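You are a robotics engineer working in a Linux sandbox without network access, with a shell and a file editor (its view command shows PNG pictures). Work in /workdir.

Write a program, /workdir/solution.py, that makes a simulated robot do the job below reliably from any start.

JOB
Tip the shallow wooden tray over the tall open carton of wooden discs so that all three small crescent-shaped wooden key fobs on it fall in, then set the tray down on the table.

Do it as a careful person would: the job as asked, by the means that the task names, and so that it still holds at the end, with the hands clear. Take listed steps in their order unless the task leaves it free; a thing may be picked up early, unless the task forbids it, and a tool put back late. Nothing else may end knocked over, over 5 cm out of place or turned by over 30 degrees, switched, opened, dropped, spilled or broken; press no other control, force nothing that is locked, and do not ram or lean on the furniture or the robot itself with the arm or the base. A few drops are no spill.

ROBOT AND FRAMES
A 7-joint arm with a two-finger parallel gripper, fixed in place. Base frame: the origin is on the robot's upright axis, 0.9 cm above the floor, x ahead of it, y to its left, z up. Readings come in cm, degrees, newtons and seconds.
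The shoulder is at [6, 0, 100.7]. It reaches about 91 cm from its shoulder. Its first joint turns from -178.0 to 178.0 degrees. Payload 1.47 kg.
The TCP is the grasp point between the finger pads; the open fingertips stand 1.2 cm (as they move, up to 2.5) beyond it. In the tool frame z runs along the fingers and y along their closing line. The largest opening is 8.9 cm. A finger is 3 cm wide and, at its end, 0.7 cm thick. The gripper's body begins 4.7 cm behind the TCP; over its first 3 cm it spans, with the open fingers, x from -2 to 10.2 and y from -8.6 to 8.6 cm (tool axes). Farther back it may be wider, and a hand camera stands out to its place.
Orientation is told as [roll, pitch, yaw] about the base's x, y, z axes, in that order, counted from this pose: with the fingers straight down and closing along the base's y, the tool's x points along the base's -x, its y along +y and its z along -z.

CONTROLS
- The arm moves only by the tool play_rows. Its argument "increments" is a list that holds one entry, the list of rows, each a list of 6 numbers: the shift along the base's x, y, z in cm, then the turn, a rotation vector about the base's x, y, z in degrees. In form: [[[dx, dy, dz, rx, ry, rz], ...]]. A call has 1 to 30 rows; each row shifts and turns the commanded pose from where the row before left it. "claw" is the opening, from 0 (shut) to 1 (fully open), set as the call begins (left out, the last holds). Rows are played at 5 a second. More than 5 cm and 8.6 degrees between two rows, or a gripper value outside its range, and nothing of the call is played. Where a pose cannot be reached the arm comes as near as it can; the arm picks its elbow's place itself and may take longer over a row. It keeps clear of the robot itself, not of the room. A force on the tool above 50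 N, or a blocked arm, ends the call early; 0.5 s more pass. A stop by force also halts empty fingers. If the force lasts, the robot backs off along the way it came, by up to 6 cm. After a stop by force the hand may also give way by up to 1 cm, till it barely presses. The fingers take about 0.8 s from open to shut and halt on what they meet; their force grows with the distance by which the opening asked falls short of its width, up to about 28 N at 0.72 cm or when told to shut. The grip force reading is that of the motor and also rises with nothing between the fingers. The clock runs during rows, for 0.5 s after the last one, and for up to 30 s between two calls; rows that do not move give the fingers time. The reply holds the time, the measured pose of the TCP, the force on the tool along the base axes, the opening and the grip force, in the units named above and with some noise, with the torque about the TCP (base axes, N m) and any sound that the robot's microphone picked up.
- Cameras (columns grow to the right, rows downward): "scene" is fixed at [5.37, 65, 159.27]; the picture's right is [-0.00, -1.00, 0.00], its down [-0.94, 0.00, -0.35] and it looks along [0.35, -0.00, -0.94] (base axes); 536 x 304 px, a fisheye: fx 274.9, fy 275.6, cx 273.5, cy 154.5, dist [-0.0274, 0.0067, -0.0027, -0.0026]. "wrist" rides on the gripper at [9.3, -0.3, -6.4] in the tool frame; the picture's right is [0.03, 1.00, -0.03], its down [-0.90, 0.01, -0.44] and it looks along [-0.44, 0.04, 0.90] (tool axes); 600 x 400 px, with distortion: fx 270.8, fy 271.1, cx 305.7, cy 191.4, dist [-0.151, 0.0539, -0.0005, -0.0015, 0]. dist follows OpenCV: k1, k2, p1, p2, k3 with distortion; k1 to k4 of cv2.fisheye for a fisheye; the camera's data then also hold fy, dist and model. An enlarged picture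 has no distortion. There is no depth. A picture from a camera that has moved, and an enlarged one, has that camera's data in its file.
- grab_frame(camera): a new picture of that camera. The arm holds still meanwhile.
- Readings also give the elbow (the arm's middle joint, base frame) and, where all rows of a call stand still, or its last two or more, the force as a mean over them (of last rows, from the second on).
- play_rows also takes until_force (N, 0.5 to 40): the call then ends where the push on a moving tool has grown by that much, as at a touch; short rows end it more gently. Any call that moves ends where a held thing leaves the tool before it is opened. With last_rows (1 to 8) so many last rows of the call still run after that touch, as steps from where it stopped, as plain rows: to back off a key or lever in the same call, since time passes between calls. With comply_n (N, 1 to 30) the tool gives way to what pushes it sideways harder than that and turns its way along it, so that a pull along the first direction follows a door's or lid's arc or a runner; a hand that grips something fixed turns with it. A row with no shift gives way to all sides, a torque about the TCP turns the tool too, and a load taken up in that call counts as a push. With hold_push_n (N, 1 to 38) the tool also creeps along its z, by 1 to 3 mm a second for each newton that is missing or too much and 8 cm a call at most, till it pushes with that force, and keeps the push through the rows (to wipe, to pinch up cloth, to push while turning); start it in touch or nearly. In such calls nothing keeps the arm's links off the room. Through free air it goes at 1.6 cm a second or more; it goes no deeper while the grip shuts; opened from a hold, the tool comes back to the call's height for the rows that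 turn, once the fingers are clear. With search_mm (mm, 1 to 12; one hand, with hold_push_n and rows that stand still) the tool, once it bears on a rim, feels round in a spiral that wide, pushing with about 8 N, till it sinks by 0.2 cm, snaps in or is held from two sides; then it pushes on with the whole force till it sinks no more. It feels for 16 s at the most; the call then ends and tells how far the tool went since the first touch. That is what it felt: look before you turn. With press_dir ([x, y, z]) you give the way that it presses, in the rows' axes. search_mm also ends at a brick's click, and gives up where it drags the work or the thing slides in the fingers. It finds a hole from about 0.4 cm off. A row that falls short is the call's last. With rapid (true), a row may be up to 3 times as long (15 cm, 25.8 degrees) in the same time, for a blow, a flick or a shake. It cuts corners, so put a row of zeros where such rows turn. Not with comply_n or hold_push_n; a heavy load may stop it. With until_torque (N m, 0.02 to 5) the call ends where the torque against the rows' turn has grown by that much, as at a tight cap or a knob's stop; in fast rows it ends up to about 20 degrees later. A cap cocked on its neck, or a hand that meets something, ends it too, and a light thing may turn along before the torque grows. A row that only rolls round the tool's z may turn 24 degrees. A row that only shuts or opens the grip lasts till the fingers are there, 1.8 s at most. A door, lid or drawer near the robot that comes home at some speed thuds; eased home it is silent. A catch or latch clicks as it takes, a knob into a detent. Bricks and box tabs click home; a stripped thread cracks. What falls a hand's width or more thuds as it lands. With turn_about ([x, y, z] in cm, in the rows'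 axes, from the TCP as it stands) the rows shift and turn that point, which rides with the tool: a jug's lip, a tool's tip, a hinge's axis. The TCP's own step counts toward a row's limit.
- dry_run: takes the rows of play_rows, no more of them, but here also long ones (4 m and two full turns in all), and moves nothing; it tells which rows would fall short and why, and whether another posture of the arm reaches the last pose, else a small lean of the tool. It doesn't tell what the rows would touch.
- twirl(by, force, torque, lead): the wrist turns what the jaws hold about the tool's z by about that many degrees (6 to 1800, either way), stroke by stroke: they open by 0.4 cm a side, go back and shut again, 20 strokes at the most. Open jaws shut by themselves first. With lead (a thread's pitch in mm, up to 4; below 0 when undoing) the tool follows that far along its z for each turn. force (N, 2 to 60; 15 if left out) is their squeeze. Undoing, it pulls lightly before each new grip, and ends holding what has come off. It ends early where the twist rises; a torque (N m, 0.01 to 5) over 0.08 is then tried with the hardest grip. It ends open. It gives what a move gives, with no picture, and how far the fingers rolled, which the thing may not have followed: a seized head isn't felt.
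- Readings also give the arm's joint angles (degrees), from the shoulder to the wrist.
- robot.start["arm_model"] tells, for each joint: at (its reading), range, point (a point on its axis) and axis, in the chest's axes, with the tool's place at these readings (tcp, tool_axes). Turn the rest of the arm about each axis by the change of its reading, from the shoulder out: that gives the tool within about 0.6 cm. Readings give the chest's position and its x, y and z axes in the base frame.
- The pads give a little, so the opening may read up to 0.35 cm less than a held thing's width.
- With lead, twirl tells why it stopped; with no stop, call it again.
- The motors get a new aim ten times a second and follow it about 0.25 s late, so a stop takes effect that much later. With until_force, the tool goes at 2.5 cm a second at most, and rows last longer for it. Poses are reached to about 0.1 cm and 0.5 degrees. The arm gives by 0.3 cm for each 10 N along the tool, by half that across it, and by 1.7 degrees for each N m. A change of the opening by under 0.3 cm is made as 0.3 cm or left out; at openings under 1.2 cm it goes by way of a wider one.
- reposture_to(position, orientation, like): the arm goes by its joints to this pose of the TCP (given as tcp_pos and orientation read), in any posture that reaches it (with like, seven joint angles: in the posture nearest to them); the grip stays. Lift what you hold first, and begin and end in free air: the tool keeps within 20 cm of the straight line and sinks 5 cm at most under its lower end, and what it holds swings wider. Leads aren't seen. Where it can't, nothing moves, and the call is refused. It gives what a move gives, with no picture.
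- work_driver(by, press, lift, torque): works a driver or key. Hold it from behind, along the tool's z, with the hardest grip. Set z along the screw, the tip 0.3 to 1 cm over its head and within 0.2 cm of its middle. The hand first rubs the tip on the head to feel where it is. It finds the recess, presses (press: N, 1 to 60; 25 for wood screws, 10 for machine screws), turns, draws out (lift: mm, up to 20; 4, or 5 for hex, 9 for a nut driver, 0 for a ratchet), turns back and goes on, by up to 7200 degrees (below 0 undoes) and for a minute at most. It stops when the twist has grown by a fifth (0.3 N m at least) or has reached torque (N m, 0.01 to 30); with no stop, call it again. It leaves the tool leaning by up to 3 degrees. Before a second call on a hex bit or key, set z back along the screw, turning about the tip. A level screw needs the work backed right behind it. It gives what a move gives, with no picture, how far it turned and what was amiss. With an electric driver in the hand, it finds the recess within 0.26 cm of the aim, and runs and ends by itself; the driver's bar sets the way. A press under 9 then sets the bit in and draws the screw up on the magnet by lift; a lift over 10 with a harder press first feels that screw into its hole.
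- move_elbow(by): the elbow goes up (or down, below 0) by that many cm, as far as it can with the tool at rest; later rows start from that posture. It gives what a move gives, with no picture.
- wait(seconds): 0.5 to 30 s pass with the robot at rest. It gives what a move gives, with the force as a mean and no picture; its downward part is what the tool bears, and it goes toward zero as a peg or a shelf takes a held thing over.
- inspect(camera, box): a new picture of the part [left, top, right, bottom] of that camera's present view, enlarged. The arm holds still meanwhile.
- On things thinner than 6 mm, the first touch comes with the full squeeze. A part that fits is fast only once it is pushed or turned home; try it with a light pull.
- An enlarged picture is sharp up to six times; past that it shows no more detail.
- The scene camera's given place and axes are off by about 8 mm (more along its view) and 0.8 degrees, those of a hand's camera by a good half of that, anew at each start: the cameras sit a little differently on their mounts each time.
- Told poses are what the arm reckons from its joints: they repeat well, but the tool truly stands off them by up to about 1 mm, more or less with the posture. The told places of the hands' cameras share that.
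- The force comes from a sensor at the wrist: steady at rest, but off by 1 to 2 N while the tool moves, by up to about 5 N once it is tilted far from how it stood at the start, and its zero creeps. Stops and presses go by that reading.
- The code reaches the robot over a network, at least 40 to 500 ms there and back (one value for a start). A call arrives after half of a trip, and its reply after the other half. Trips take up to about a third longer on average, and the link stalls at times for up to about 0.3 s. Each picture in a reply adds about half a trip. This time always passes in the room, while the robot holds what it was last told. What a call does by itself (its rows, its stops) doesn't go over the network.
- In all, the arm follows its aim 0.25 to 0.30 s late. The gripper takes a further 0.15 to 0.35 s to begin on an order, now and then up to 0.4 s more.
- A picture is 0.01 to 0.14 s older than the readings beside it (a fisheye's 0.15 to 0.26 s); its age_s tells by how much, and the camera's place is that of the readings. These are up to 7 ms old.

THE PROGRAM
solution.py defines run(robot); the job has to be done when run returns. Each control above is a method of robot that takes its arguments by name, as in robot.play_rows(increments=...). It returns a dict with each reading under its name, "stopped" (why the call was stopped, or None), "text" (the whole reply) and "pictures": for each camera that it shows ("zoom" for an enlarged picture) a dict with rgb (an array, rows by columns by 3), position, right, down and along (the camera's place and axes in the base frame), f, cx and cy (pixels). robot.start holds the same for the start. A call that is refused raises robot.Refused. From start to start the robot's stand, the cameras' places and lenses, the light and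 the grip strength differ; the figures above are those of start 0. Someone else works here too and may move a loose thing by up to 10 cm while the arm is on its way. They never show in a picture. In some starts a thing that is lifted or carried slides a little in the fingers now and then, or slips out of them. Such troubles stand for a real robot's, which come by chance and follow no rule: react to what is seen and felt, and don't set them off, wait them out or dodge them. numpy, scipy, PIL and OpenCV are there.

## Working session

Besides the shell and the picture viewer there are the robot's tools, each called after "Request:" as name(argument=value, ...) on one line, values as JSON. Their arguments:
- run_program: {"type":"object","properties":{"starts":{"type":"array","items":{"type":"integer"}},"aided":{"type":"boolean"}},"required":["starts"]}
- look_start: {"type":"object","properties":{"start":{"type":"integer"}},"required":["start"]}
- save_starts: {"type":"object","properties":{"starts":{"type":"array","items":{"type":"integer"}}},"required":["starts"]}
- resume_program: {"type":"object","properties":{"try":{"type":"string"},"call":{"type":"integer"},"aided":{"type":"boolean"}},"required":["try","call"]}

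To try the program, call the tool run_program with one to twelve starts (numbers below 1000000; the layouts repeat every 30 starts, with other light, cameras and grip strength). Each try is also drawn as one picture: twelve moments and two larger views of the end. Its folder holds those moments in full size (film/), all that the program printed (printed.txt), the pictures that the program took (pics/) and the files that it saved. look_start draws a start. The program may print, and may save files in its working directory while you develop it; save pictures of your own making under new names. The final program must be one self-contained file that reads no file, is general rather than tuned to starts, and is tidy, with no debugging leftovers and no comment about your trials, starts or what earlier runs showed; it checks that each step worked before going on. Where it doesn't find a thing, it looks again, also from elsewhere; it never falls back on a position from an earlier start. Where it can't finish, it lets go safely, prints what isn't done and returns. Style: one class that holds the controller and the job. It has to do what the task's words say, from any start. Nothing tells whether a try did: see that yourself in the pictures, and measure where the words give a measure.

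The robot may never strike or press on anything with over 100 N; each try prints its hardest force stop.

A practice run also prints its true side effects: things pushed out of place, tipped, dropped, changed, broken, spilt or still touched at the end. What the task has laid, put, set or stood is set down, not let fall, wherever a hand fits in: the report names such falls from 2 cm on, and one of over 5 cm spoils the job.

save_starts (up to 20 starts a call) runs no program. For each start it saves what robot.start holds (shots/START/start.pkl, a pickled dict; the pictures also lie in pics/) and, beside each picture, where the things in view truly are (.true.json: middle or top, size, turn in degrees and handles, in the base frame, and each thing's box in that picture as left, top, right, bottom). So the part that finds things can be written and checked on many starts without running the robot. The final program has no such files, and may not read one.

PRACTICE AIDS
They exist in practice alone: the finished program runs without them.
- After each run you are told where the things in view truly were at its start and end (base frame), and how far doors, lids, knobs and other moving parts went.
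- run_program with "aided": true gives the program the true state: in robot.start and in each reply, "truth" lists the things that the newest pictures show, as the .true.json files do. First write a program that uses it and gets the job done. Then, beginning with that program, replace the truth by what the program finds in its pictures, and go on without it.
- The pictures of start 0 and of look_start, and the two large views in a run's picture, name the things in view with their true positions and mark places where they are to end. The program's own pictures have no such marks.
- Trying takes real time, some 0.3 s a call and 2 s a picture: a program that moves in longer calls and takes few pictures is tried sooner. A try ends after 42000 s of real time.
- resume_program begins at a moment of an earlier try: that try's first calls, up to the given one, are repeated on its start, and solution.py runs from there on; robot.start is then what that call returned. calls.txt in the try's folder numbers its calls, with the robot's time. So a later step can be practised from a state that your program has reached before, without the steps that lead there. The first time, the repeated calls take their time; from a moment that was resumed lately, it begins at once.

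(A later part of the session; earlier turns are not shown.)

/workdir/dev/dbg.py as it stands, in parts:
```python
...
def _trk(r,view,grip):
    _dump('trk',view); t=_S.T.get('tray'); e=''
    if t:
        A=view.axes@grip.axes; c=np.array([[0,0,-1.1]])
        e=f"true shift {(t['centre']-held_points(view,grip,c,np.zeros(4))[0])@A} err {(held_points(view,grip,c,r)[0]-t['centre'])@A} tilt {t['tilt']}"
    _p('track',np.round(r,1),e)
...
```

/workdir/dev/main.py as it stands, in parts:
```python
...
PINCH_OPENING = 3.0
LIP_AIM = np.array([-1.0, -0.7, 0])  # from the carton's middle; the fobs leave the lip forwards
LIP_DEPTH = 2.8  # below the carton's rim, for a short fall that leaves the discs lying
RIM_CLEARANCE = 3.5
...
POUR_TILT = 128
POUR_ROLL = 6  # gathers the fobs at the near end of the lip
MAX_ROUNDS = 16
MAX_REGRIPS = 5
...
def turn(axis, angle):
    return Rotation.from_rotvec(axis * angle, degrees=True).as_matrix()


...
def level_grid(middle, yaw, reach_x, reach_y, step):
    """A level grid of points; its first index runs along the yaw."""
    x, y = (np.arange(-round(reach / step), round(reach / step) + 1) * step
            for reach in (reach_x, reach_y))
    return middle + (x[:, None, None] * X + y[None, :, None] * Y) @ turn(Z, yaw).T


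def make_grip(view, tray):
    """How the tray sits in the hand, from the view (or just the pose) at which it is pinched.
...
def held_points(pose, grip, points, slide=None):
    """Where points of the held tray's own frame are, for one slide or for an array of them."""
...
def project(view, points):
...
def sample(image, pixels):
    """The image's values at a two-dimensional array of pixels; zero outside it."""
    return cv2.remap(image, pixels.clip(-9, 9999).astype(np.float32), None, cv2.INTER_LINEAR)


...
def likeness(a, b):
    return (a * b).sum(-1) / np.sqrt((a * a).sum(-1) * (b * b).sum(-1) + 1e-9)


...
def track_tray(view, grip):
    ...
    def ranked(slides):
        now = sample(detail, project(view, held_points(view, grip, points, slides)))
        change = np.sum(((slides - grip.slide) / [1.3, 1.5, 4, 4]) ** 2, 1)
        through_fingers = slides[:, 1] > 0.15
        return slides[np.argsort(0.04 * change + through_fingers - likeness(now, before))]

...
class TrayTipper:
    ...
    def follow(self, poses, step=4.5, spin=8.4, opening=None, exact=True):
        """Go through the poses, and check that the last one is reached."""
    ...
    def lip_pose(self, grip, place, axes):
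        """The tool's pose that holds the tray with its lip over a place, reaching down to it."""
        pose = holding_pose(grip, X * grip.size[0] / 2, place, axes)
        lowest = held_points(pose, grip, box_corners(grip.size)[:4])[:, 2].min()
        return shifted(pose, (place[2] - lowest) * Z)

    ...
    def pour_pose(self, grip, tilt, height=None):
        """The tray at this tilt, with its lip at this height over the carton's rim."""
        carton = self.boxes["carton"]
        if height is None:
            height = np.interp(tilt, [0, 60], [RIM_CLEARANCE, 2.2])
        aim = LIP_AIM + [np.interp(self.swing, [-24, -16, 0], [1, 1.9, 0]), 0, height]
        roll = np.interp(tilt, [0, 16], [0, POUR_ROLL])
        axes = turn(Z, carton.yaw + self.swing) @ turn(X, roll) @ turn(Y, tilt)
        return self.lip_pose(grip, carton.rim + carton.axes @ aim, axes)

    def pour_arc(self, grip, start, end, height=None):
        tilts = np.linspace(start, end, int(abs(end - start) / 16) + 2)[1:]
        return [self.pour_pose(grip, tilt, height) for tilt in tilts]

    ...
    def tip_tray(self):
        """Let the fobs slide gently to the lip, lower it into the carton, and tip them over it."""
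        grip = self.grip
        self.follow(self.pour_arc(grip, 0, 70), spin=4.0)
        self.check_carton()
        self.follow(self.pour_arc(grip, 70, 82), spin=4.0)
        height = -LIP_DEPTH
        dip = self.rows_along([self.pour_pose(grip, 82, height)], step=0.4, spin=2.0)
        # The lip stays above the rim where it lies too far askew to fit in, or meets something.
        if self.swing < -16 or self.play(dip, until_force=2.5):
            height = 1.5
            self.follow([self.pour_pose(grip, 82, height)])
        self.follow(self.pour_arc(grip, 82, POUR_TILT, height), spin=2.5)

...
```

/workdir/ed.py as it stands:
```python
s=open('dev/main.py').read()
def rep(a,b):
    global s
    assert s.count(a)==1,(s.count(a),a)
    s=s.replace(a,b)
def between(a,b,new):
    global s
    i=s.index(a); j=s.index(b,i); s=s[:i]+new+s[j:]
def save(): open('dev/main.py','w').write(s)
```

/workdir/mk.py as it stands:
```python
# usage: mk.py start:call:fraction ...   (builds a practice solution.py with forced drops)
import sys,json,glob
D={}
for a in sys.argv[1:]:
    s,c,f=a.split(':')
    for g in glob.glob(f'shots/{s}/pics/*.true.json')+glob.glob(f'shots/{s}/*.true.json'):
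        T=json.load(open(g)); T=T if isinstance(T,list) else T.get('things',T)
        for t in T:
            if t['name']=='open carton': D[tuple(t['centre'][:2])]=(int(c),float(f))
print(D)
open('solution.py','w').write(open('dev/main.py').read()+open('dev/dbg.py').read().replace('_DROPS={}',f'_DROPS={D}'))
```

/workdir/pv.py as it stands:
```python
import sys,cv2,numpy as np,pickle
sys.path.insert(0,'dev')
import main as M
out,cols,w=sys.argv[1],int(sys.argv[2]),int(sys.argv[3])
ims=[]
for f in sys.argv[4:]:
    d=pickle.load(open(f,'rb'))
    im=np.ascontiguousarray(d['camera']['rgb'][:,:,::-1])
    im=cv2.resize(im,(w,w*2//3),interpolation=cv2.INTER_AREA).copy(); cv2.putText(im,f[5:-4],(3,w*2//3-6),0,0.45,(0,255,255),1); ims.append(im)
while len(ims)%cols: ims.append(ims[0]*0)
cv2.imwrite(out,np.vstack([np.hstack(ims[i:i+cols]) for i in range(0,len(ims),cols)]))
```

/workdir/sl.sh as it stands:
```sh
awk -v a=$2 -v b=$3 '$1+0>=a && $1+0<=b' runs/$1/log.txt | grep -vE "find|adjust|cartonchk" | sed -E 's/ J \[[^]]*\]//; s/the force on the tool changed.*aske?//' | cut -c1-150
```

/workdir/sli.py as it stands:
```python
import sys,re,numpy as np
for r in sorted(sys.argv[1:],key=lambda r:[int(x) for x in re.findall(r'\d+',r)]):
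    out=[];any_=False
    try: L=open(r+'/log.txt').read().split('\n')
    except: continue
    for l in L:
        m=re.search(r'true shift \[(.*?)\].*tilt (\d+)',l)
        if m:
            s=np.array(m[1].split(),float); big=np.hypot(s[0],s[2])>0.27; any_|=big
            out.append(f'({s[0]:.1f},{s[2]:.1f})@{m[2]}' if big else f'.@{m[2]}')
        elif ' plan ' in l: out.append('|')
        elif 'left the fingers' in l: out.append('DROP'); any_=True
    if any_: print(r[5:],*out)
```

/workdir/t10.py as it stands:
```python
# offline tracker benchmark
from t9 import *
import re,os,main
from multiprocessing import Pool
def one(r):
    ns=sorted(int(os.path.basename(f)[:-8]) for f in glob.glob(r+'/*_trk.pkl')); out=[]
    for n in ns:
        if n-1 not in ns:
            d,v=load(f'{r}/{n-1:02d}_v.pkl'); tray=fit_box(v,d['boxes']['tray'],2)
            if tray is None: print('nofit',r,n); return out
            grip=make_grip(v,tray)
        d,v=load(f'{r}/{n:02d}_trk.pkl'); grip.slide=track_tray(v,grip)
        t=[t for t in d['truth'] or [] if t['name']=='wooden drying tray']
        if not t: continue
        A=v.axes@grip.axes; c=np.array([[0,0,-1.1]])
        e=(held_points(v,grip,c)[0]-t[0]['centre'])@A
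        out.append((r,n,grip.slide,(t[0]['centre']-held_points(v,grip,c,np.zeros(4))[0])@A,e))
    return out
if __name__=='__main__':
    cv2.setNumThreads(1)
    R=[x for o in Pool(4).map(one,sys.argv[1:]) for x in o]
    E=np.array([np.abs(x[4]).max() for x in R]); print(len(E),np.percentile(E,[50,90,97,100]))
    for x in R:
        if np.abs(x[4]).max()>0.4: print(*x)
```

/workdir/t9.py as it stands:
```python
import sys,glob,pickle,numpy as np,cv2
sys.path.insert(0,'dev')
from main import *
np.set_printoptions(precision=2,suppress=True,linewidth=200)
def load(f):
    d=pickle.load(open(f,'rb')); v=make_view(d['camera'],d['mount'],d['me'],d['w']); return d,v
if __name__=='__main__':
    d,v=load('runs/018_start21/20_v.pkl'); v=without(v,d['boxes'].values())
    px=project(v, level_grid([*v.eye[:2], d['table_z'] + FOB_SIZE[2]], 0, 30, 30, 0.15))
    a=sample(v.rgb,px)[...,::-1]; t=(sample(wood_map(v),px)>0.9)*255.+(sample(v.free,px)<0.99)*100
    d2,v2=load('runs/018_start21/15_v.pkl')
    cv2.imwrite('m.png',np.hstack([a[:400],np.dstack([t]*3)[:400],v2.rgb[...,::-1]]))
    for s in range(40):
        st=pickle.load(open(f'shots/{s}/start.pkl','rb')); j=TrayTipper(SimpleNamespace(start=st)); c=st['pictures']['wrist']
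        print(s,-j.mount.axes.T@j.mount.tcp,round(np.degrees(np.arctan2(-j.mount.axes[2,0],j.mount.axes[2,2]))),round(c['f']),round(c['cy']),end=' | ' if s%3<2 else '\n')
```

```bash
cd /workdir && python3 sli.py runs/019_* runs/020_*; python3 heap3.py runs/020_*; grep -h refit runs/020*/log.txt | awk '{print $3}' | tr '\n' ' '
```

```text
019_start24 | DROP | .@1 .@1 .@1 (-0.0,-0.3)@70 (0.8,-0.2)@2 (0.8,-0.1)@1
020_start31 | .@1 (0.1,-0.8)@1 (0.1,-0.8)@1 (0.1,-1.2)@2 | DROP | .@0 .@0 (0.1,-0.9)@1 (0.0,-0.8)@70 (0.5,-0.9)@3 (0.4,-0.9)@3
020_start36 | (0.1,-0.4)@1 (0.1,-0.3)@1 (0.1,-0.3)@1 (0.1,-0.4)@69 (0.1,-0.4)@1 (0.1,-0.3)@1
020_start37 | DROP | DROP | DROP | .@0 .@0 (-0.0,-0.5)@1 (0.5,-0.6)@67 (0.4,-0.7)@2 (0.5,-1.3)@3
020_start38 | DROP | .@0 .@0 (0.1,-0.9)@2 (0.3,-1.4)@68 DROP | DROP | .@0
020_start39 | .@0 .@0 .@0 (0.8,-0.7)@70 (1.1,-0.7)@4 (1.2,-0.7)@1
020_start40 | DROP | .@0 .@0 .@0 .@70 (0.3,0.2)@0 (0.3,0.2)@0
020_start27  narr 0.3/8/2 wide 0.1/0/1  other 0.3/8/5 [ 3.3 -7.8 -7. ] [ 2.3 -8.2 -6.2] [ 2.4 -5.6 -6.6]
020_start30  narr 0.3/10/3 wide 0.1/1/1  other 0.2/10/4 [ 3.8 -7.8 -7. ] [ 3.8 -3.9 -6.3] [ 1.7 -7.7 -7. ]
020_start31  narr 1.1/3/8 wide 0.3/6/2  other 0.1/3/1 [ 2.9 -4.  -5.9] [ 3.  -7.7 -6.7] [ 3.3 -1.3 -5.7]
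020_start32  narr 0.0/1/0 wide 0.2/1/1  other 0.1/1/0 [ 3.7 -2.3 -5.8] [ 3.7 -7.7 -6.9] [ 3.1 -5.1 -5.6]
020_start33  narr 0.2/1/1 wide 0.2/2/0  other 0.1/1/1 [ 2.  -7.8 -7. ] [ 3.7 -4.5 -6.3] [ 2.3 -3.  -5.4]
020_start34  narr 0.1/2/1 wide 0.2/3/0  other 0.1/2/0 [ 3.3 -5.4 -6.4] [ 3.  -7.8 -6.4] [ 3.6 -0.5 -5.8]
020_start35  narr 0.3/2/1 wide 0.7/5/2  other 0.1/2/1 [ 3.5 -3.9 -6.1] [ 2.9 -6.8 -6.2] [ 1.9 -0.8 -5. ]
020_start36  narr 0.7/6/3 wide 0.5/5/0  other 0.1/6/2 [ 2.6 -4.9 -6.2] [ 3.8 -7.7 -6.5] [ 3.8 -1.9 -5.7]
020_start37  narr 1.2/3/4 wide 0.2/1/1  other 0.1/3/2 [ 2.6 -5.8 -6.3] [ 2.7 -8.  -7. ] [ 3.6 -3.1 -5.9]
020_start38  narr 0.6/3/3 wide 2.1/45/9  other 1.7/5/40 [  4.3   8.8 -10.9] [ 4.3 -6.5 -6.3] [ 4.3  0.6 -5.8]
020_start39  narr 0.1/2/1 wide 0.3/2/0  other 0.1/2/0 [ 2.5 -8.6 -6.4] [ 3.9 -5.8 -6.4] [ 3.8 -2.5 -5.8]
020_start40  narr 0.5/8/1 wide 0.2/3/0  other 0.2/8/0 [ 2.4 -7.7 -6.4] [ 3.8 -6.5 -6.9] [ 4.3 -3.1 -5.8]
0.08 0.57 0.05 0.22 0.13 0.52 0.03 0.37 0.08 0.43 0.15 0.19 0.02 0.33 0.01 0.19 0.06 0.17 0.3 0.41 0.08 0.22 0.12 0.27 
```

```bash
cd /workdir && sh sl.sh 020_start38 55 125 | grep -v elbow; ls runs/020_start38/*trk.pkl;  python3 pv.py m.png 3 450 runs/020_start38/{08,13,15,16,17,18}_v.pkl
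```

```text
 57.8   mv 1 [18.6, 47.96, 80.71] [0.0, 44.9, 133.6] 3.0 0.0   [24.0, 52.2, 78.5]
 58.6   mv 3 [18.61, 47.98, 80.73] [0.0, 44.9, 133.6] 0.48 26.4   [24.0, 52.2, 78.5]
 60.3   mv 5 [17.41, 48.24, 83.71] [0.2, 44.9, 133.8] 0.52 26.5   [22.8, 52.4, 81.5]
 62.0   mv 11 [27.0, 47.59, 83.84] [-0.2, 44.8, 138.0] 0.52 27.0   [32.0, 52.2, 81.6]
 66.6 track [ 0.  -0.   0.2 -0. ] true shift [-0.07  0.09  0.06] err [ 0.09 -0.09 -0.07] tilt 0
 66.6   mv 7 [26.92, 47.58, 98.02] [-0.1, 44.8, 138.0] 0.52 26.8   [32.0, 52.2, 95.5]
 69.2 track [ 0.  -0.2  0.  -0. ] true shift [-0.03  0.12 -0.21] err [ 0.06 -0.12 -0.04] tilt 0
 69.2   mv 5 [37.21, 48.5, 98.16] [-0.1, 45.4, 138.0] 0.52 26.8   [42.3, 53.0, 94.9]
 71.5 track [ 0.1 -1.  -0.1 -0.9] true shift [ 0.05  0.04 -0.95] err [ 0.06 -0.05 -0.13] tilt 2
 71.5 refit 0.3
 71.5   mv 21 [43.32, 41.44, 104.95] [-6.9, -25.2, 141.4] 0.52 26.7   [45.6, 48.7, 103.5]
 77.0 track [ 0.7 -2.  -0.3 -0.2] true shift [ 0.29  0.06 -1.36] err [ 0.4  -0.06 -0.62] tilt 68
 77.0 refit 0.41
 77.0   mv 4 [45.57, 39.31, 105.34] [-6.8, -37.1, 142.1] 0.52 26.7   [47.6, 46.7, 104.4]
 79.1   mv 13 [45.53, 39.29, 100.2] [-7.4, -37.2, 143.0] 0.52 26.3   [47.6, 46.7, 99.0]
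 82.3   mv 22 [51.89, 34.39, 95.35] [-41.5, -81.2, 179.4] 0.52 26.4   [53.7, 41.7, 97.0]
 87.4   mv 6 [51.88, 34.35, 101.58] [-41.4, -81.2, 179.3] 0.52 26.9   [53.7, 41.7, 103.2]
 89.2   mv 19 [28.78, 46.61, 103.37] [-5.9, 25.4, 135.6] 0.0 23.1 stopped in row 16: the held thing left the tool; the commanded pose is  [33.2, 51.9,
 93.0 TROUBLE the tray left the fingers
 93.0   mv 16 [31.82, 48.21, 98.31] [0.2, 33.9, -118.0] 8.88 0.1   [33.2, 51.9, 78.7]
 97.0   mv 6 [48.07, 43.42, 109.88] [-0.2, 33.6, -134.5] 8.88 0.1   [33.2, 51.9, 78.7]
 99.1 fobs 0 0
 99.1 plan (45, 0) 0
 99.1   mv 13 [27.7, 47.42, 95.66] [-0.2, 45.1, 134.6] 3.0 0.1   [33.2, 51.9, 78.7]
102.6   mv 4 [27.91, 47.49, 84.71] [0.2, 44.8, 135.0] 3.0 0.1   [33.2, 51.9, 78.7]
104.1   mv 2 [27.89, 47.5, 83.46] [0.2, 44.8, 135.0] 3.0 0.0   [33.2, 51.9, 78.7]
105.2   mv 12 [27.9, 47.56, 80.75] [0.2, 44.8, 135.0] 3.0 0.1 stopped in row 12:   [33.2, 51.9, 78.7]
108.5   mv 1 [27.9, 47.56, 80.75] [0.2, 44.8, 135.0] 3.0 0.0   [33.2, 51.9, 78.7]
109.3   mv 3 [27.9, 47.55, 80.77] [-0.1, 44.7, 134.8] 0.52 26.2   [33.1, 51.9, 78.7]
111.2   mv 5 [26.69, 47.92, 83.82] [0.1, 44.8, 135.0] 0.0 22.9 stopped in row 5: the held thing left the tool; the commanded pose is   [31.8, 52.0, 78
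113.2 TROUBLE the tray left the fingers
113.2   mv 4 [26.67, 47.87, 96.87] [0.1, 44.7, 134.9] 0.0 22.5   [31.8, 52.0, 78.5]
114.6   mv 16 [30.12, 48.87, 98.35] [-0.2, 33.9, -116.5] 8.88 0.0   [31.8, 52.0, 78.5]
118.5   mv 6 [48.12, 43.27, 109.84] [0.0, 33.7, -134.0] 8.88 0.0   [31.8, 52.0, 78.5]
120.6 fobs 0 0
120.6 plan (45, 0) 0
120.6   mv 13 [26.44, 47.62, 95.53] [0.2, 45.0, 135.8] 2.96 0.1   [31.8, 52.0, 78.5]
124.2   mv 4 [26.67, 47.49, 84.58] [0.3, 45.0, 135.3] 2.96 0.2   [31.8, 52.0, 78.5]
runs/020_start38/17_trk.pkl
runs/020_start38/18_trk.pkl
runs/020_start38/19_trk.pkl
runs/020_start38/20_trk.pkl
runs/020_start38/31_trk.pkl
```

View /workdir/m.png

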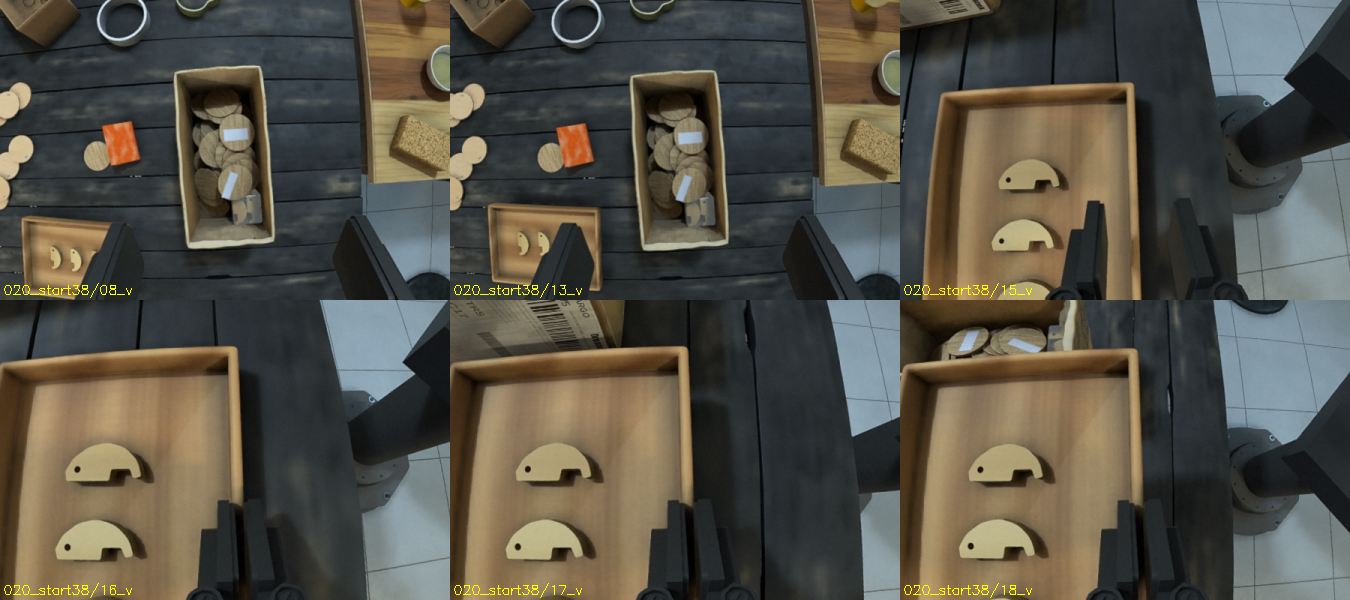

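```bash
cd /workdir && python3 pv.py m.png 2 560 runs/020_start38/{19,20,21,22}_v.pkl; python3 - <<'EOF'
import pickle,numpy as np
from types import SimpleNamespace
for f in ('13','21','22'):
    T=pickle.load(open(f'runs/020_start38/{f}_v.pkl','rb'))['truth']
    c=[t for t in T if t['name']=='open carton'][0]; a=np.radians(c['yaw']); A=np.array([[np.cos(a),-np.sin(a),0],[np.sin(a),np.cos(a),0],[0,0,1]])
    print(f,[(t['name'][-8:],np.round((np.array(t['centre'])-np.r_[c['centre'][:2],c['foot_top_z'][1]])@A,1).tolist(),t.get('tilt')) for t in T if 'key fob' in t['name'] or 'wide' in t['name'] or 'sandp' in t['name'] or (t['name']=='wooden blank' and t['centre'][2]<c['foot_top_z'][0]+0.4)])
EOF
```

```text
13 [(' key fob', [-23.9, -13.1, -12.5], 0), (' key fob', [-27.8, -13.1, -12.5], 0), (' key fob', [-20.0, -13.7, -12.5], 0), ('en blank', [1.9, 3.2, -5.5], 17)]
21 [(' key fob', [4.3, 8.8, -10.9], 90), (' key fob', [4.3, -6.5, -6.3], 89), (' key fob', [4.3, 0.6, -5.8], 90), ('andpaper', [-16.5, 3.3, -12.4], None)]
22 [(' key fob', [4.3, 8.8, -10.9], 90), (' key fob', [4.3, -6.5, -6.3], 89), (' key fob', [4.3, 0.6, -5.8], 90)]
```

View /workdir/m.png

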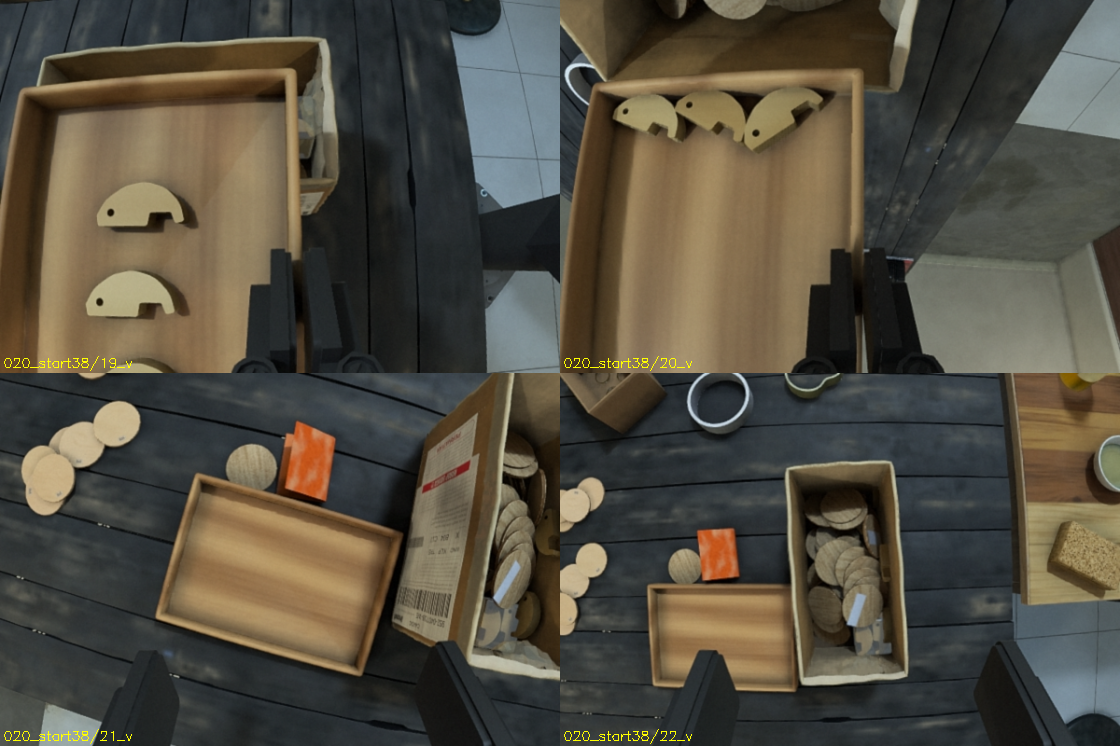

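```bash
cd /workdir && cat > lipv.py <<'EOF'
from t9 import *
import re,os
tiles=[]
for r in sorted(sys.argv[1:],key=lambda r:[int(x) for x in re.findall(r'\d+',r)]):
    ns=sorted(int(os.path.basename(f)[:-8]) for f in glob.glob(r+'/*_trk.pkl'))
    for n in ns:
        if n-1 not in ns:
            d,v=load(f'{r}/{n-1:02d}_v.pkl'); grip=make_grip(v,d['boxes']['tray'])
        d,v=load(f'{r}/{n:02d}_trk.pkl')
        if (v.axes@grip.axes)[2,0]<-0.5:
            g=level_grid(np.array([6,0,-1.3]),180,5.5,7.5,0.1); P=held_points(v,grip,g.reshape(-1,3)).reshape(g.shape)
            a=np.ascontiguousarray(sample(v.rgb,project(v,P))[...,::-1]); a=(a*140/a.mean()).clip(0,255).astype(np.uint8)
            cv2.putText(a,r[5:].replace('start',''),(2,106),0,0.4,(255,0,0)); tiles.append(a)
while len(tiles)%9: tiles.append(tiles[0]*0)
cv2.imwrite('m.png',np.vstack([np.hstack(tiles[i:i+9]) for i in range(0,len(tiles),9)]))
EOF
python3 lipv.py runs/01[1-9]_* runs/020_*
```

```text
(no output)
```

View /workdir/m.png

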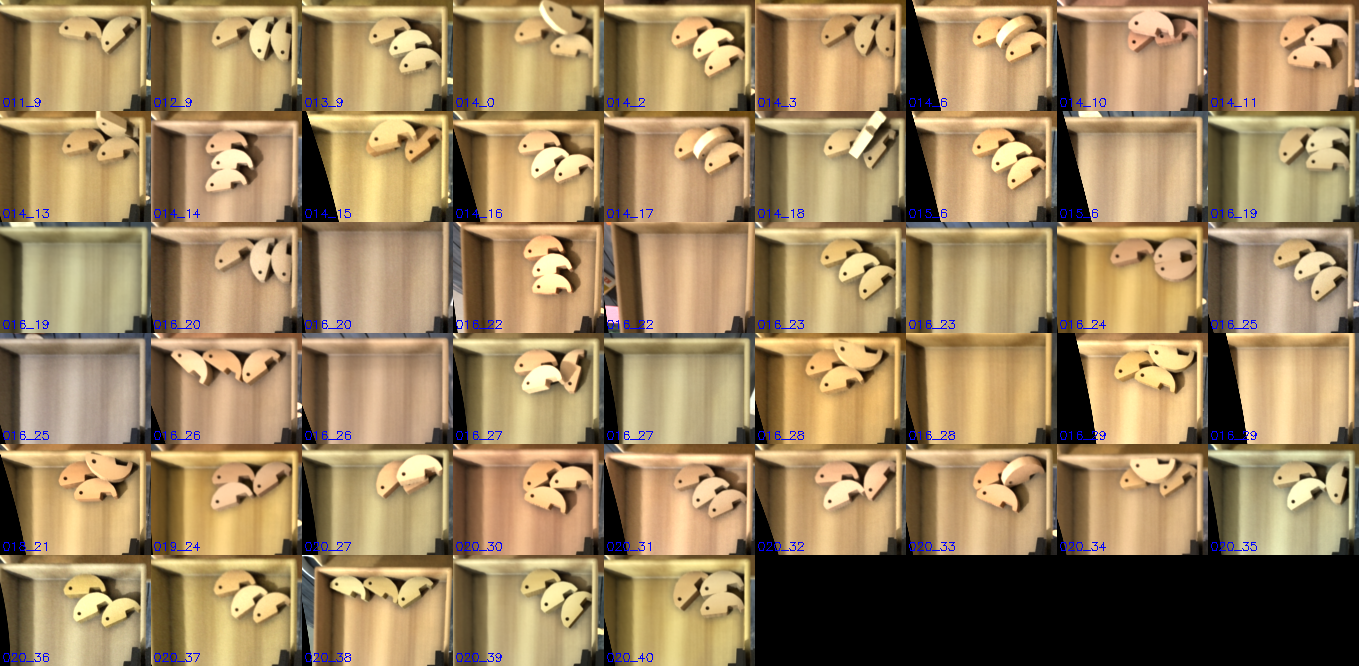

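```bash
cd /workdir && cp dev/main.py dev/main_v4.py && python3 - <<'EOF'
from ed import *
rep('''        through_fingers = slides[:, 1] > 0.15
        return slides[np.argsort(0.04 * change + through_fingers - likeness(now, before))]''','''        impossible = (slides[:, 1] > 0.15) | (slides[:, 1] < floor + 0.3)
        return slides[np.argsort(0.04 * change + impossible - likeness(now, before))]''')
between('LIP_AIM =','LIP_DEPTH','')
between('POUR_ROLL =','MAX_ROUNDS','''# By the tray's tilt: its roll, which gathers the fobs at the near end of the lip, and the lip's
# place from the middle of the carton's rim, which allows for the fobs leaving it forwards.
POUR_PATH = {0: (0, -1.0, 0.5, RIM_CLEARANCE),
             13: (9, -1.0, 0.5, 3.0),
             70: (9, -1.0, -0.2, 2.2),
             82: (4, -1.0, -0.7, 2.2),
             102: (4, -1.7, -0.7, 2.2)}
''')
between('        if height is None:\n            height = np.interp','    def pour_arc','''        roll, *aim = (np.interp(tilt, list(POUR_PATH), column) for column in zip(*POUR_PATH.values()))
        aim[0] += np.interp(self.swing, [-24, -16, 0], [1, 1.9, 0])
        if height is not None:
            aim[2] = height
        axes = turn(Z, carton.yaw + self.swing) @ turn(X, roll) @ turn(Y, tilt)
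        return self.lip_pose(grip, carton.rim + carton.axes @ aim, axes)

''')
rep('''        self.follow(self.pour_arc(grip, 0, 70), spin=4.0)
''','''        creep = [self.pour_pose(grip, tilt) for tilt in np.arange(13, 29, 1.25)]
        self.follow(creep + self.pour_arc(grip, 28, 70), spin=4.0)
''')
save()
EOF
python3 t10.py runs/01[4-9]_* runs/020_*; python3 mk.py
```

```text
217 [0.11 0.21 0.31 0.59]
runs/014_start3 12 [ 0.19 -0.5   2.43 -0.98] [ 0.15 -0.09 -1.02] [0.03 0.09 0.41]
runs/016_start22 13 [ 2.03 -1.4  -0.56 -1.04] [ 1.46 -0.24 -1.58] [0.58 0.23 0.06]
runs/016_start22 14 [ 1.96 -1.4  -0.04 -5.14] [ 1.37 -0.32 -2.09] [0.59 0.25 0.08]
{}
```

Request:
run_program(starts=[38], aided=true)

```text
start 38: the program ran to its end; ended at 125 s after 91 calls; force stops 0; side effects: none; picture: runs/021_start38/film.png
truly, at the start (base frame, cm): wooden drying tray middle [19.8, 52.4, 78.5], turned -48.0 degrees; open carton middle [50.9, 46.2, 84.1], turned -42.0 degrees; wooden key fob middle [19.9, 52.3, 78.3], turned 42.0 degrees; wooden key fob middle [17.2, 55.3, 78.3], turned 42.0 degrees; wooden key fob middle [22.6, 49.4, 78.3], turned 42.0 degrees
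truly, at the end (base frame, cm): wooden drying tray middle [19.7, 52.5, 78.5], turned -49.0 degrees; open carton middle [50.9, 46.2, 84.1], turned -42.0 degrees; wooden key fob middle [49.3, 40.8, 84.5], turned 1.0 degrees; wooden key fob middle [48.5, 38.3, 84.7], turned 50.0 degrees
Trouble: the tray left the fingers.
Done: the fobs are tipped into the carton and the tray is on the table.
```

Request:
run_program(starts=[41,42,43,44,45,46,47,48,49,50,51,52], aided=true)

```text
start 41: the program ran to its end; ended at 99 s after 62 calls; force stops 0; side effects: none; picture: runs/022_start41/film.png
truly, at the start (base frame, cm): wooden drying tray middle [20.1, 51.4, 77.7], turned -64.0 degrees; open carton middle [50.6, 42.9, 83.3], turned -44.0 degrees; wooden key fob middle [20.2, 51.3, 77.5], turned 26.0 degrees; wooden key fob middle [18.4, 54.9, 77.5], turned 26.0 degrees; wooden key fob middle [21.9, 47.7, 77.5], turned 26.0 degrees
truly, at the end (base frame, cm): wooden drying tray middle [20.1, 51.3, 77.7], turned -65.0 degrees; open carton middle [50.6, 42.9, 83.3], turned -44.0 degrees
Done: the fobs are tipped into the carton and the tray is on the table.

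start 42: the program ran to its end; ended at 120 s after 82 calls; force stops 0; side effects: none; picture: runs/022_start42/film.png
truly, at the start (base frame, cm): wooden drying tray middle [24.9, 50.2, 78.6], turned -34.0 degrees; open carton middle [53.2, 43.0, 84.2], turned -46.0 degrees; wooden key fob middle [25.0, 50.2, 78.4], turned 56.0 degrees; wooden key fob middle [21.6, 52.4, 78.4], turned 56.0 degrees; wooden key fob middle [28.3, 48.0, 78.4], turned 56.0 degrees
truly, at the end (base frame, cm): wooden drying tray middle [24.9, 50.3, 78.6], turned -34.0 degrees; open carton middle [53.2, 43.0, 84.2], turned -46.0 degrees; wooden key fob middle [50.1, 37.7, 84.4], turned -15.0 degrees; wooden key fob middle [50.7, 36.0, 84.4], turned -3.0 degrees
Done: the fobs are tipped into the carton and the tray is on the table.

start 43: the program ran to its end; ended at 231 s after 167 calls; force stops 0; side effects: none; picture: runs/022_start43/film.png
truly, at the start (base frame, cm): wooden drying tray middle [18.3, 49.6, 77.8], turned -33.0 degrees; open carton middle [48.1, 42.3, 83.4], turned -41.0 degrees; wooden key fob middle [18.4, 49.6, 77.6], turned 57.0 degrees; wooden key fob middle [15.1, 51.7, 77.6], turned 57.0 degrees; wooden key fob middle [21.8, 47.4, 77.6], turned 57.0 degrees
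truly, at the end (base frame, cm): wooden drying tray middle [18.2, 49.7, 77.8], turned -33.0 degrees; open carton middle [48.1, 42.3, 83.4], turned -41.0 degrees; wooden key fob middle [48.2, 37.5, 84.2], turned -77.0 degrees; wooden key fob middle [45.7, 34.8, 83.6], turned -89.0 degrees; wooden key fob middle [50.8, 39.4, 84.6], turned 50.0 degrees
Trouble: the tray left the fingers.
Trouble: the tray left the fingers.
Trouble: the tray left the fingers.
Trouble: the tray isn't where it was.
Trouble: the tray left the fingers.
Done: the fobs are tipped into the carton and the tray is on the table.

start 44: the program ran to its end; ended at 105 s after 63 calls; force stops 0; side effects: none; picture: runs/022_start44/film.png
truly, at the start (base frame, cm): wooden drying tray middle [29.0, 49.9, 78.6], turned -65.0 degrees; open carton middle [57.0, 41.4, 84.3], turned -46.0 degrees; wooden key fob middle [29.1, 49.8, 78.4], turned 25.0 degrees; wooden key fob middle [27.4, 53.4, 78.4], turned 25.0 degrees; wooden key fob middle [30.8, 46.2, 78.4], turned 25.0 degrees
truly, at the end (base frame, cm): wooden drying tray middle [29.2, 50.0, 78.6], turned -65.0 degrees; open carton middle [57.0, 41.4, 84.3], turned -46.0 degrees; wooden key fob middle [53.7, 35.5, 84.5], turned 9.0 degrees; wooden key fob middle [54.5, 37.4, 85.4], turned 24.0 degrees
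Done: the fobs are tipped into the carton and the tray is on the table.

start 45: the program ran to its end; ended at 88 s after 63 calls; force stops 0; side effects: none; picture: runs/022_start45/film.png
truly, at the start (base frame, cm): wooden drying tray middle [19.7, 53.0, 79.5], turned -24.0 degrees; open carton middle [47.9, 50.6, 85.1], turned -39.0 degrees; wooden key fob middle [19.8, 53.0, 79.3], turned 66.0 degrees; wooden key fob middle [16.1, 54.6, 79.3], turned 66.0 degrees; wooden key fob middle [23.5, 51.4, 79.3], turned 66.0 degrees
truly, at the end (base frame, cm): wooden drying tray middle [19.8, 53.1, 79.5], turned -24.0 degrees; open carton middle [47.9, 50.6, 85.1], turned -39.0 degrees; wooden key fob middle [45.5, 44.2, 85.4], turned 17.0 degrees; wooden key fob middle [45.9, 42.1, 84.9], turned 51.0 degrees; wooden key fob middle [47.9, 45.7, 85.9], turned 6.0 degrees
Done: the fobs are tipped into the carton and the tray is on the table.

start 46: the program ran to its end; ended at 101 s after 64 calls; force stops 0; side effects: none; picture: runs/022_start46/film.png
truly, at the start (base frame, cm): wooden drying tray middle [24.0, 49.4, 78.5], turned -47.0 degrees; open carton middle [52.3, 44.9, 84.1], turned -41.0 degrees; wooden key fob middle [24.1, 49.3, 78.3], turned 43.0 degrees; wooden key fob middle [21.4, 52.3, 78.3], turned 43.0 degrees; wooden key fob middle [26.8, 46.4, 78.3], turned 43.0 degrees
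truly, at the end (base frame, cm): wooden drying tray middle [23.9, 49.5, 78.5], turned -47.0 degrees; open carton middle [52.3, 44.9, 84.1], turned -41.0 degrees; wooden key fob middle [50.7, 39.7, 84.5], turned 11.0 degrees; wooden key fob middle [51.0, 37.6, 83.8], turned 49.0 degrees
Done: the fobs are tipped into the carton and the tray is on the table.

start 47: the program ran to its end; ended at 166 s after 112 calls; force stops 0; side effects: none; picture: runs/022_start47/film.png
truly, at the start (base frame, cm): wooden drying tray middle [19.9, 46.6, 79.5], turned -55.0 degrees; open carton middle [52.3, 39.6, 85.1], turned -42.0 degrees; wooden key fob middle [19.9, 46.5, 79.3], turned 35.0 degrees; wooden key fob middle [17.6, 49.8, 79.3], turned 35.0 degrees; wooden key fob middle [22.2, 43.2, 79.3], turned 35.0 degrees
truly, at the end (base frame, cm): wooden drying tray middle [19.7, 46.5, 79.5], turned -55.0 degrees; open carton middle [52.3, 39.6, 85.1], turned -42.0 degrees; wooden key fob middle [49.0, 32.3, 84.9], turned -1.0 degrees; wooden key fob middle [51.0, 31.8, 85.5], turned 48.0 degrees; wooden key fob middle [53.9, 36.0, 86.0], turned 71.0 degrees
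Trouble: the tray has slid in the fingers.
Trouble: the tray left the fingers.
Done: the fobs are tipped into the carton and the tray is on the table.

start 48: the program ran to its end; ended at 98 s after 69 calls; force stops 0; side effects: none; picture: runs/022_start48/film.png
truly, at the start (base frame, cm): wooden drying tray middle [24.5, 48.3, 79.6], turned -46.0 degrees; open carton middle [51.9, 43.4, 85.2], turned -42.0 degrees; wooden key fob middle [24.6, 48.3, 79.4], turned 44.0 degrees; wooden key fob middle [21.8, 51.2, 79.4], turned 44.0 degrees; wooden key fob middle [27.3, 45.4, 79.4], turned 44.0 degrees
truly, at the end (base frame, cm): wooden drying tray middle [24.5, 48.3, 79.6], turned -47.0 degrees; open carton middle [51.9, 43.4, 85.2], turned -42.0 degrees
Done: the fobs are tipped into the carton and the tray is on the table.

start 49: the program ran to its end; ended at 110 s after 70 calls; force stops 0; side effects: none; picture: runs/022_start49/film.png
truly, at the start (base frame, cm): wooden drying tray middle [20.3, 48.7, 79.3], turned -43.0 degrees; open carton middle [51.4, 38.9, 84.9], turned -47.0 degrees; wooden key fob middle [20.4, 48.7, 79.1], turned 47.0 degrees; wooden key fob middle [17.4, 51.4, 79.1], turned 47.0 degrees; wooden key fob middle [23.3, 46.0, 79.1], turned 47.0 degrees
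truly, at the end (base frame, cm): wooden drying tray middle [20.2, 48.8, 79.3], turned -43.0 degrees; open carton middle [51.4, 38.9, 84.9], turned -47.0 degrees
Done: the fobs are tipped into the carton and the tray is on the table.

start 50: the program ran to its end; ended at 146 s after 97 calls; force stops 0; side effects: blank was pushed out of place; blank was pushed out of place; picture: runs/022_start50/film.png
truly, at the start (base frame, cm): wooden drying tray middle [16.0, 49.3, 77.6], turned -24.0 degrees; open carton middle [43.8, 47.5, 83.2], turned -36.0 degrees; wooden key fob middle [16.1, 49.3, 77.4], turned 66.0 degrees; wooden key fob middle [12.4, 50.9, 77.4], turned 66.0 degrees; wooden key fob middle [19.7, 47.7, 77.4], turned 66.0 degrees
truly, at the end (base frame, cm): wooden drying tray middle [15.8, 49.5, 77.6], turned -24.0 degrees; open carton middle [43.8, 47.5, 83.2], turned -36.0 degrees; wooden key fob middle [41.8, 41.7, 83.0], turned 7.0 degrees; wooden key fob middle [42.6, 39.4, 83.0], turned 54.0 degrees; wooden key fob middle [40.4, 39.9, 83.5], turned 20.0 degrees
Trouble: the tray has slid in the fingers.
Done: the fobs are tipped into the carton and the tray is on the table.

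start 51: the program ran to its end; ended at 101 s after 70 calls; force stops 0; side effects: none; picture: runs/022_start51/film.png
truly, at the start (base frame, cm): wooden drying tray middle [22.4, 49.4, 78.4], turned -70.0 degrees; open carton middle [51.5, 38.5, 84.0], turned -49.0 degrees; wooden key fob middle [22.5, 49.3, 78.2], turned 20.0 degrees; wooden key fob middle [21.1, 53.1, 78.2], turned 20.0 degrees; wooden key fob middle [23.8, 45.6, 78.2], turned 20.0 degrees
truly, at the end (base frame, cm): wooden drying tray middle [22.5, 49.5, 78.4], turned -70.0 degrees; open carton middle [51.5, 38.5, 84.0], turned -49.0 degrees; wooden key fob middle [48.5, 33.9, 85.2], turned -13.0 degrees
Done: the fobs are tipped into the carton and the tray is on the table.

start 52: the program ran to its end; ended at 110 s after 70 calls; force stops 0; side effects: none; picture: runs/022_start52/film.png
truly, at the start (base frame, cm): wooden drying tray middle [26.6, 43.9, 79.3], turned -39.0 degrees; open carton middle [55.8, 38.5, 84.9], turned -44.0 degrees; wooden key fob middle [26.7, 43.8, 79.1], turned 51.0 degrees; wooden key fob middle [23.6, 46.4, 79.1], turned 51.0 degrees; wooden key fob middle [29.8, 41.3, 79.1], turned 51.0 degrees
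truly, at the end (base frame, cm): wooden drying tray middle [26.7, 44.0, 79.3], turned -39.0 degrees; open carton middle [55.8, 38.5, 84.9], turned -44.0 degrees
Not done: a fob seems to lie on the table.
```

```bash
cd /workdir && python3 sli.py runs/021_* runs/022_*; python3 heap3.py runs/021_* runs/022_*; grep -h refit runs/022*/log.txt | awk '{print $3}' | tr '\n' ' '; python3 lipv.py runs/021_* runs/022_*
```

```text
021_start38 | DROP | .@0 .@0 .@1 (0.1,-0.6)@69 (0.4,-1.6)@5 (0.4,-1.7)@5
022_start41 | .@0 .@0 .@0 .@70 (2.6,0.1)@8 (2.6,-0.4)@2
022_start43 | DROP | DROP | .@0 .@0 (-0.0,-0.7)@1 (0.4,-1.4)@69 (0.3,-1.7)@8 DROP | | DROP | .@0
022_start44 | .@0 .@0 .@0 .@70 (0.7,-0.2)@2 (0.7,-0.2)@0
022_start47 | (0.1,-0.7)@1 (0.1,-0.8)@1 | DROP | .@1 .@1 .@1 .@70 .@1 .@1
022_start50 | .@0 (0.0,-0.7)@1 (-0.1,-0.7)@1 (-0.0,-0.7)@1 | .@0 .@0 .@1 .@69 (1.2,-0.5)@4 (1.2,-0.9)@1
021_start38  narr 0.3/11/4 wide 0.1/1/2  other 0.4/11/5 [ 2.4 -5.1 -6.3] [ 3.8 -7.1 -6.9] [ 3.5 -7.5 -6.1]
022_start41  narr 0.3/8/1 wide 0.2/1/0  other 0.3/7/5 [ 2.  -5.6 -6.4] [ 3.7 -7.  -6.9] [ 3.7 -4.2 -5.5]
022_start42  narr 0.4/10/1 wide 0.2/0/1  other 0.3/10/8 [ 1.7 -5.9 -6.5] [ 2.2 -8.9 -7. ] [ 3.3 -6.7 -6.5]
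022_start43  narr 0.1/3/0 wide 0.2/6/1  other 0.1/3/0 [ 3.2 -3.6 -5.9] [ 3.1 -7.2 -6.5] [ 3.9 -0.4 -5.5]
022_start44  narr 0.7/4/3 wide 0.1/2/1  other 0.2/4/4 [ 2.  -6.5 -6.5] [ 3.7 -7.7 -7. ] [ 1.1 -4.6 -5.6]
022_start45  narr 1.0/3/2 wide 0.2/1/0  other 0.1/3/2 [ 2.2 -6.5 -6.4] [ 3.8 -7.9 -6.9] [ 3.1 -3.8 -5.9]
022_start46  narr 0.2/10/0 wide 0.3/4/3  other 0.2/10/6 [ 2.2 -5.  -6.3] [ 3.8 -6.4 -7. ] [ 2.6 -9.4 -6.4]
022_start47  narr 0.4/2/2 wide 0.3/6/1  other 0.2/2/2 [ 2.4 -7.6 -6.9] [ 4.3 -6.7 -6.3] [ 3.6 -1.6 -5.8]
022_start48  narr 0.2/15/0 wide 0.4/2/4  other 0.8/20/13 [ 1.8 -7.1 -6.9] [ 3.8 -7.8 -6.9] [ 1.3 -6.9 -6.1]
022_start49  narr 0.3/13/2 wide 0.4/3/4  other 0.5/16/10 [ 0.8 -7.8 -6.9] [ 3.8 -6.9 -6.9] [ 1.1 -6.5 -6.1]
022_start50  wide 0.6/6/5 narr 1.8/47/12  other 1.8/47/10 [ 1.8 -5.9 -7. ] [ 3.8 -7.3 -7. ] [ 1.7 -8.1 -6.5]
022_start51  narr 0.3/9/0 wide 0.2/1/0  other 0.3/9/7 [ 2.5 -5.9 -6.6] [ 2.5 -8.1 -6.9] [ 1.5 -5.3 -5.5]
022_start52  narr 0.4/8/1 wide 0.2/1/1  other 0.3/8/5 [ 1.4 -7.7 -7. ] [ 3.7 -7.1 -7. ] [ 3.1 -4.7 -6.3]
0.06 0.27 0.15 0.54 0.03 0.21 0.03 0.51 0.02 0.46 0.31 0.84 0.11 0.27 0.06 0.25 0.12 0.46 0.09 0.51 0.04 0.39 0.05 0.34 
```

View /workdir/m.png

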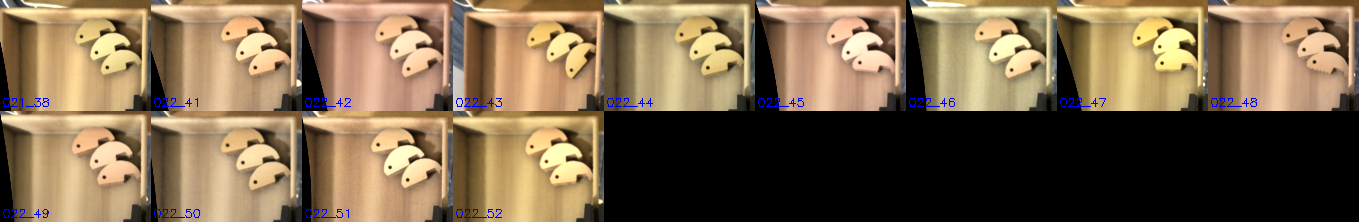

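```bash
cd /workdir && cat > hv.py <<'EOF'
from t9 import *
tiles=[]
def tile(f):
    d,v=load(f); c=d['boxes']['carton']
    g=level_grid(c.rim-5.8*Z,c.yaw-90,10.5,5.5,0.04)
    a=np.ascontiguousarray(sample(np.float32(v.camera['rgb']),project(v,g))[...,::-1]); a=(a*130/a.mean()).clip(0,255).astype(np.uint8)
    for y in range(-10,11,2): cv2.putText(a,str(y),(0,int((10.5-y)*25)+4),0,0.4,(0,255,255))
    for x in range(-4,5,2): cv2.putText(a,str(x),(int((5.5+x)*25)-6,522),0,0.4,(0,255,255))
    return a
def views(r):
    out=[]
    for l in open(r+'/log.txt'):
        w=l.split()
        if len(w)>4 and w[1]=='find' and w[3]=='carton' and w[4]!='NO': out.append(f'{r}/{int(w[2]):02d}_v.pkl')
        if len(w)>1 and w[1]=='plan': first=out[-1]
    return first,out[-1]
tiles=[tile(views(sys.argv[1])[0])]+[tile(views(r)[1]) for r in sys.argv[1:]]
cv2.imwrite('m.png',np.hstack(tiles))
EOF
python3 hv.py runs/022_start{50,48,49,45}; cat > hl.py <<'EOF'
import sys; sys.argv=sys.argv[:1]
from heap3 import *
seen={}
for n,l,t,y in ref: seen[(n,)+tuple(np.round(l/0.35))]=(n,l,t,y)
last=None
for n,l,t,y in sorted(seen.values(),key=lambda x:-x[1][2]):
    if l[2]>-9.9 and (last is None or np.linalg.norm(l-last)>0.25): print(n[:10],l,t,end=' | ')
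    last=l
EOF
python3 hl.py; echo; sh sl.sh 022_start50 100 125
```

```text
wide-taped [ 1.9  3.2 -5.5] 17 | narrow-tap [ 1.2 -3.6 -5.7] 22 | wooden bla [-0.9  1.1 -5.9] 16 | wooden bla [ 1.8 -2.  -6.2] 22 | wooden bla [ 1.1  0.2 -6.2] 22 | wooden bla [ 2.4 -3.  -6.3] 22 | wooden bla [ 2.  -0.8 -6.4] 22 | wooden bla [ 0.2  7.6 -7. ] 26 | wooden bla [ 0.4 -0.8 -7.4] 12 | wooden bla [-2.7 -3.7 -8. ] 42 | wooden bla [-2.5 -4.9 -8.9] 42 | wooden bla [-2.3 -0.8 -9.5] 22 | 
101.5   mv 22 [43.99, 37.59, 94.78] [-29.6, -81.9, 173.7] 0.51 26.6   [45.9, 44.5, 95.6]
106.6   mv 6 [43.94, 37.61, 101.2] [-32.8, -82.1, 176.7] 0.51 27.0   [45.8, 44.5, 102.0]
108.5   mv 20 [19.7, 46.34, 97.08] [-0.4, 44.9, 143.8] 0.51 26.6   [25.2, 50.7, 94.4]
113.2 track [ 1.3 -0.2 -1.8 -0.9] true shift [ 1.19 -0.1  -0.48] err [0.12 0.09 0.18] tilt 4
113.2   mv 7 [18.61, 47.11, 83.23] [0.4, 43.7, 144.9] 0.51 26.2   [24.0, 51.6, 80.4]
116.4   mv 4 [11.54, 43.85, 83.43] [0.0, 43.4, 156.3] 0.51 26.2   [15.9, 49.3, 80.2]
117.9 track [ 1.3 -0.9 -1.6 -1.1] true shift [ 1.16 -0.12 -0.93] err [ 0.13  0.11 -0.05] tilt 1
117.9   mv 2 [11.55, 43.94, 82.47] [-0.3, 43.5, 156.5] 0.51 26.5   [15.8, 49.4, 79.3]
120.0   mv 16 [11.54, 43.98, 80.71] [-0.5, 43.4, 156.3] 0.48 26.4 stopped in row 9:   [15.8, 49.5, 77.6]
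122.5   mv 3 [11.54, 43.98, 80.71] [-0.5, 43.4, 156.3] 3.01 0.1   [15.8, 49.5, 77.6]
124.2   mv 5 [11.55, 43.94, 96.03] [-0.5, 43.4, 156.3] 3.01 0.1   [15.8, 49.5, 77.6]
```

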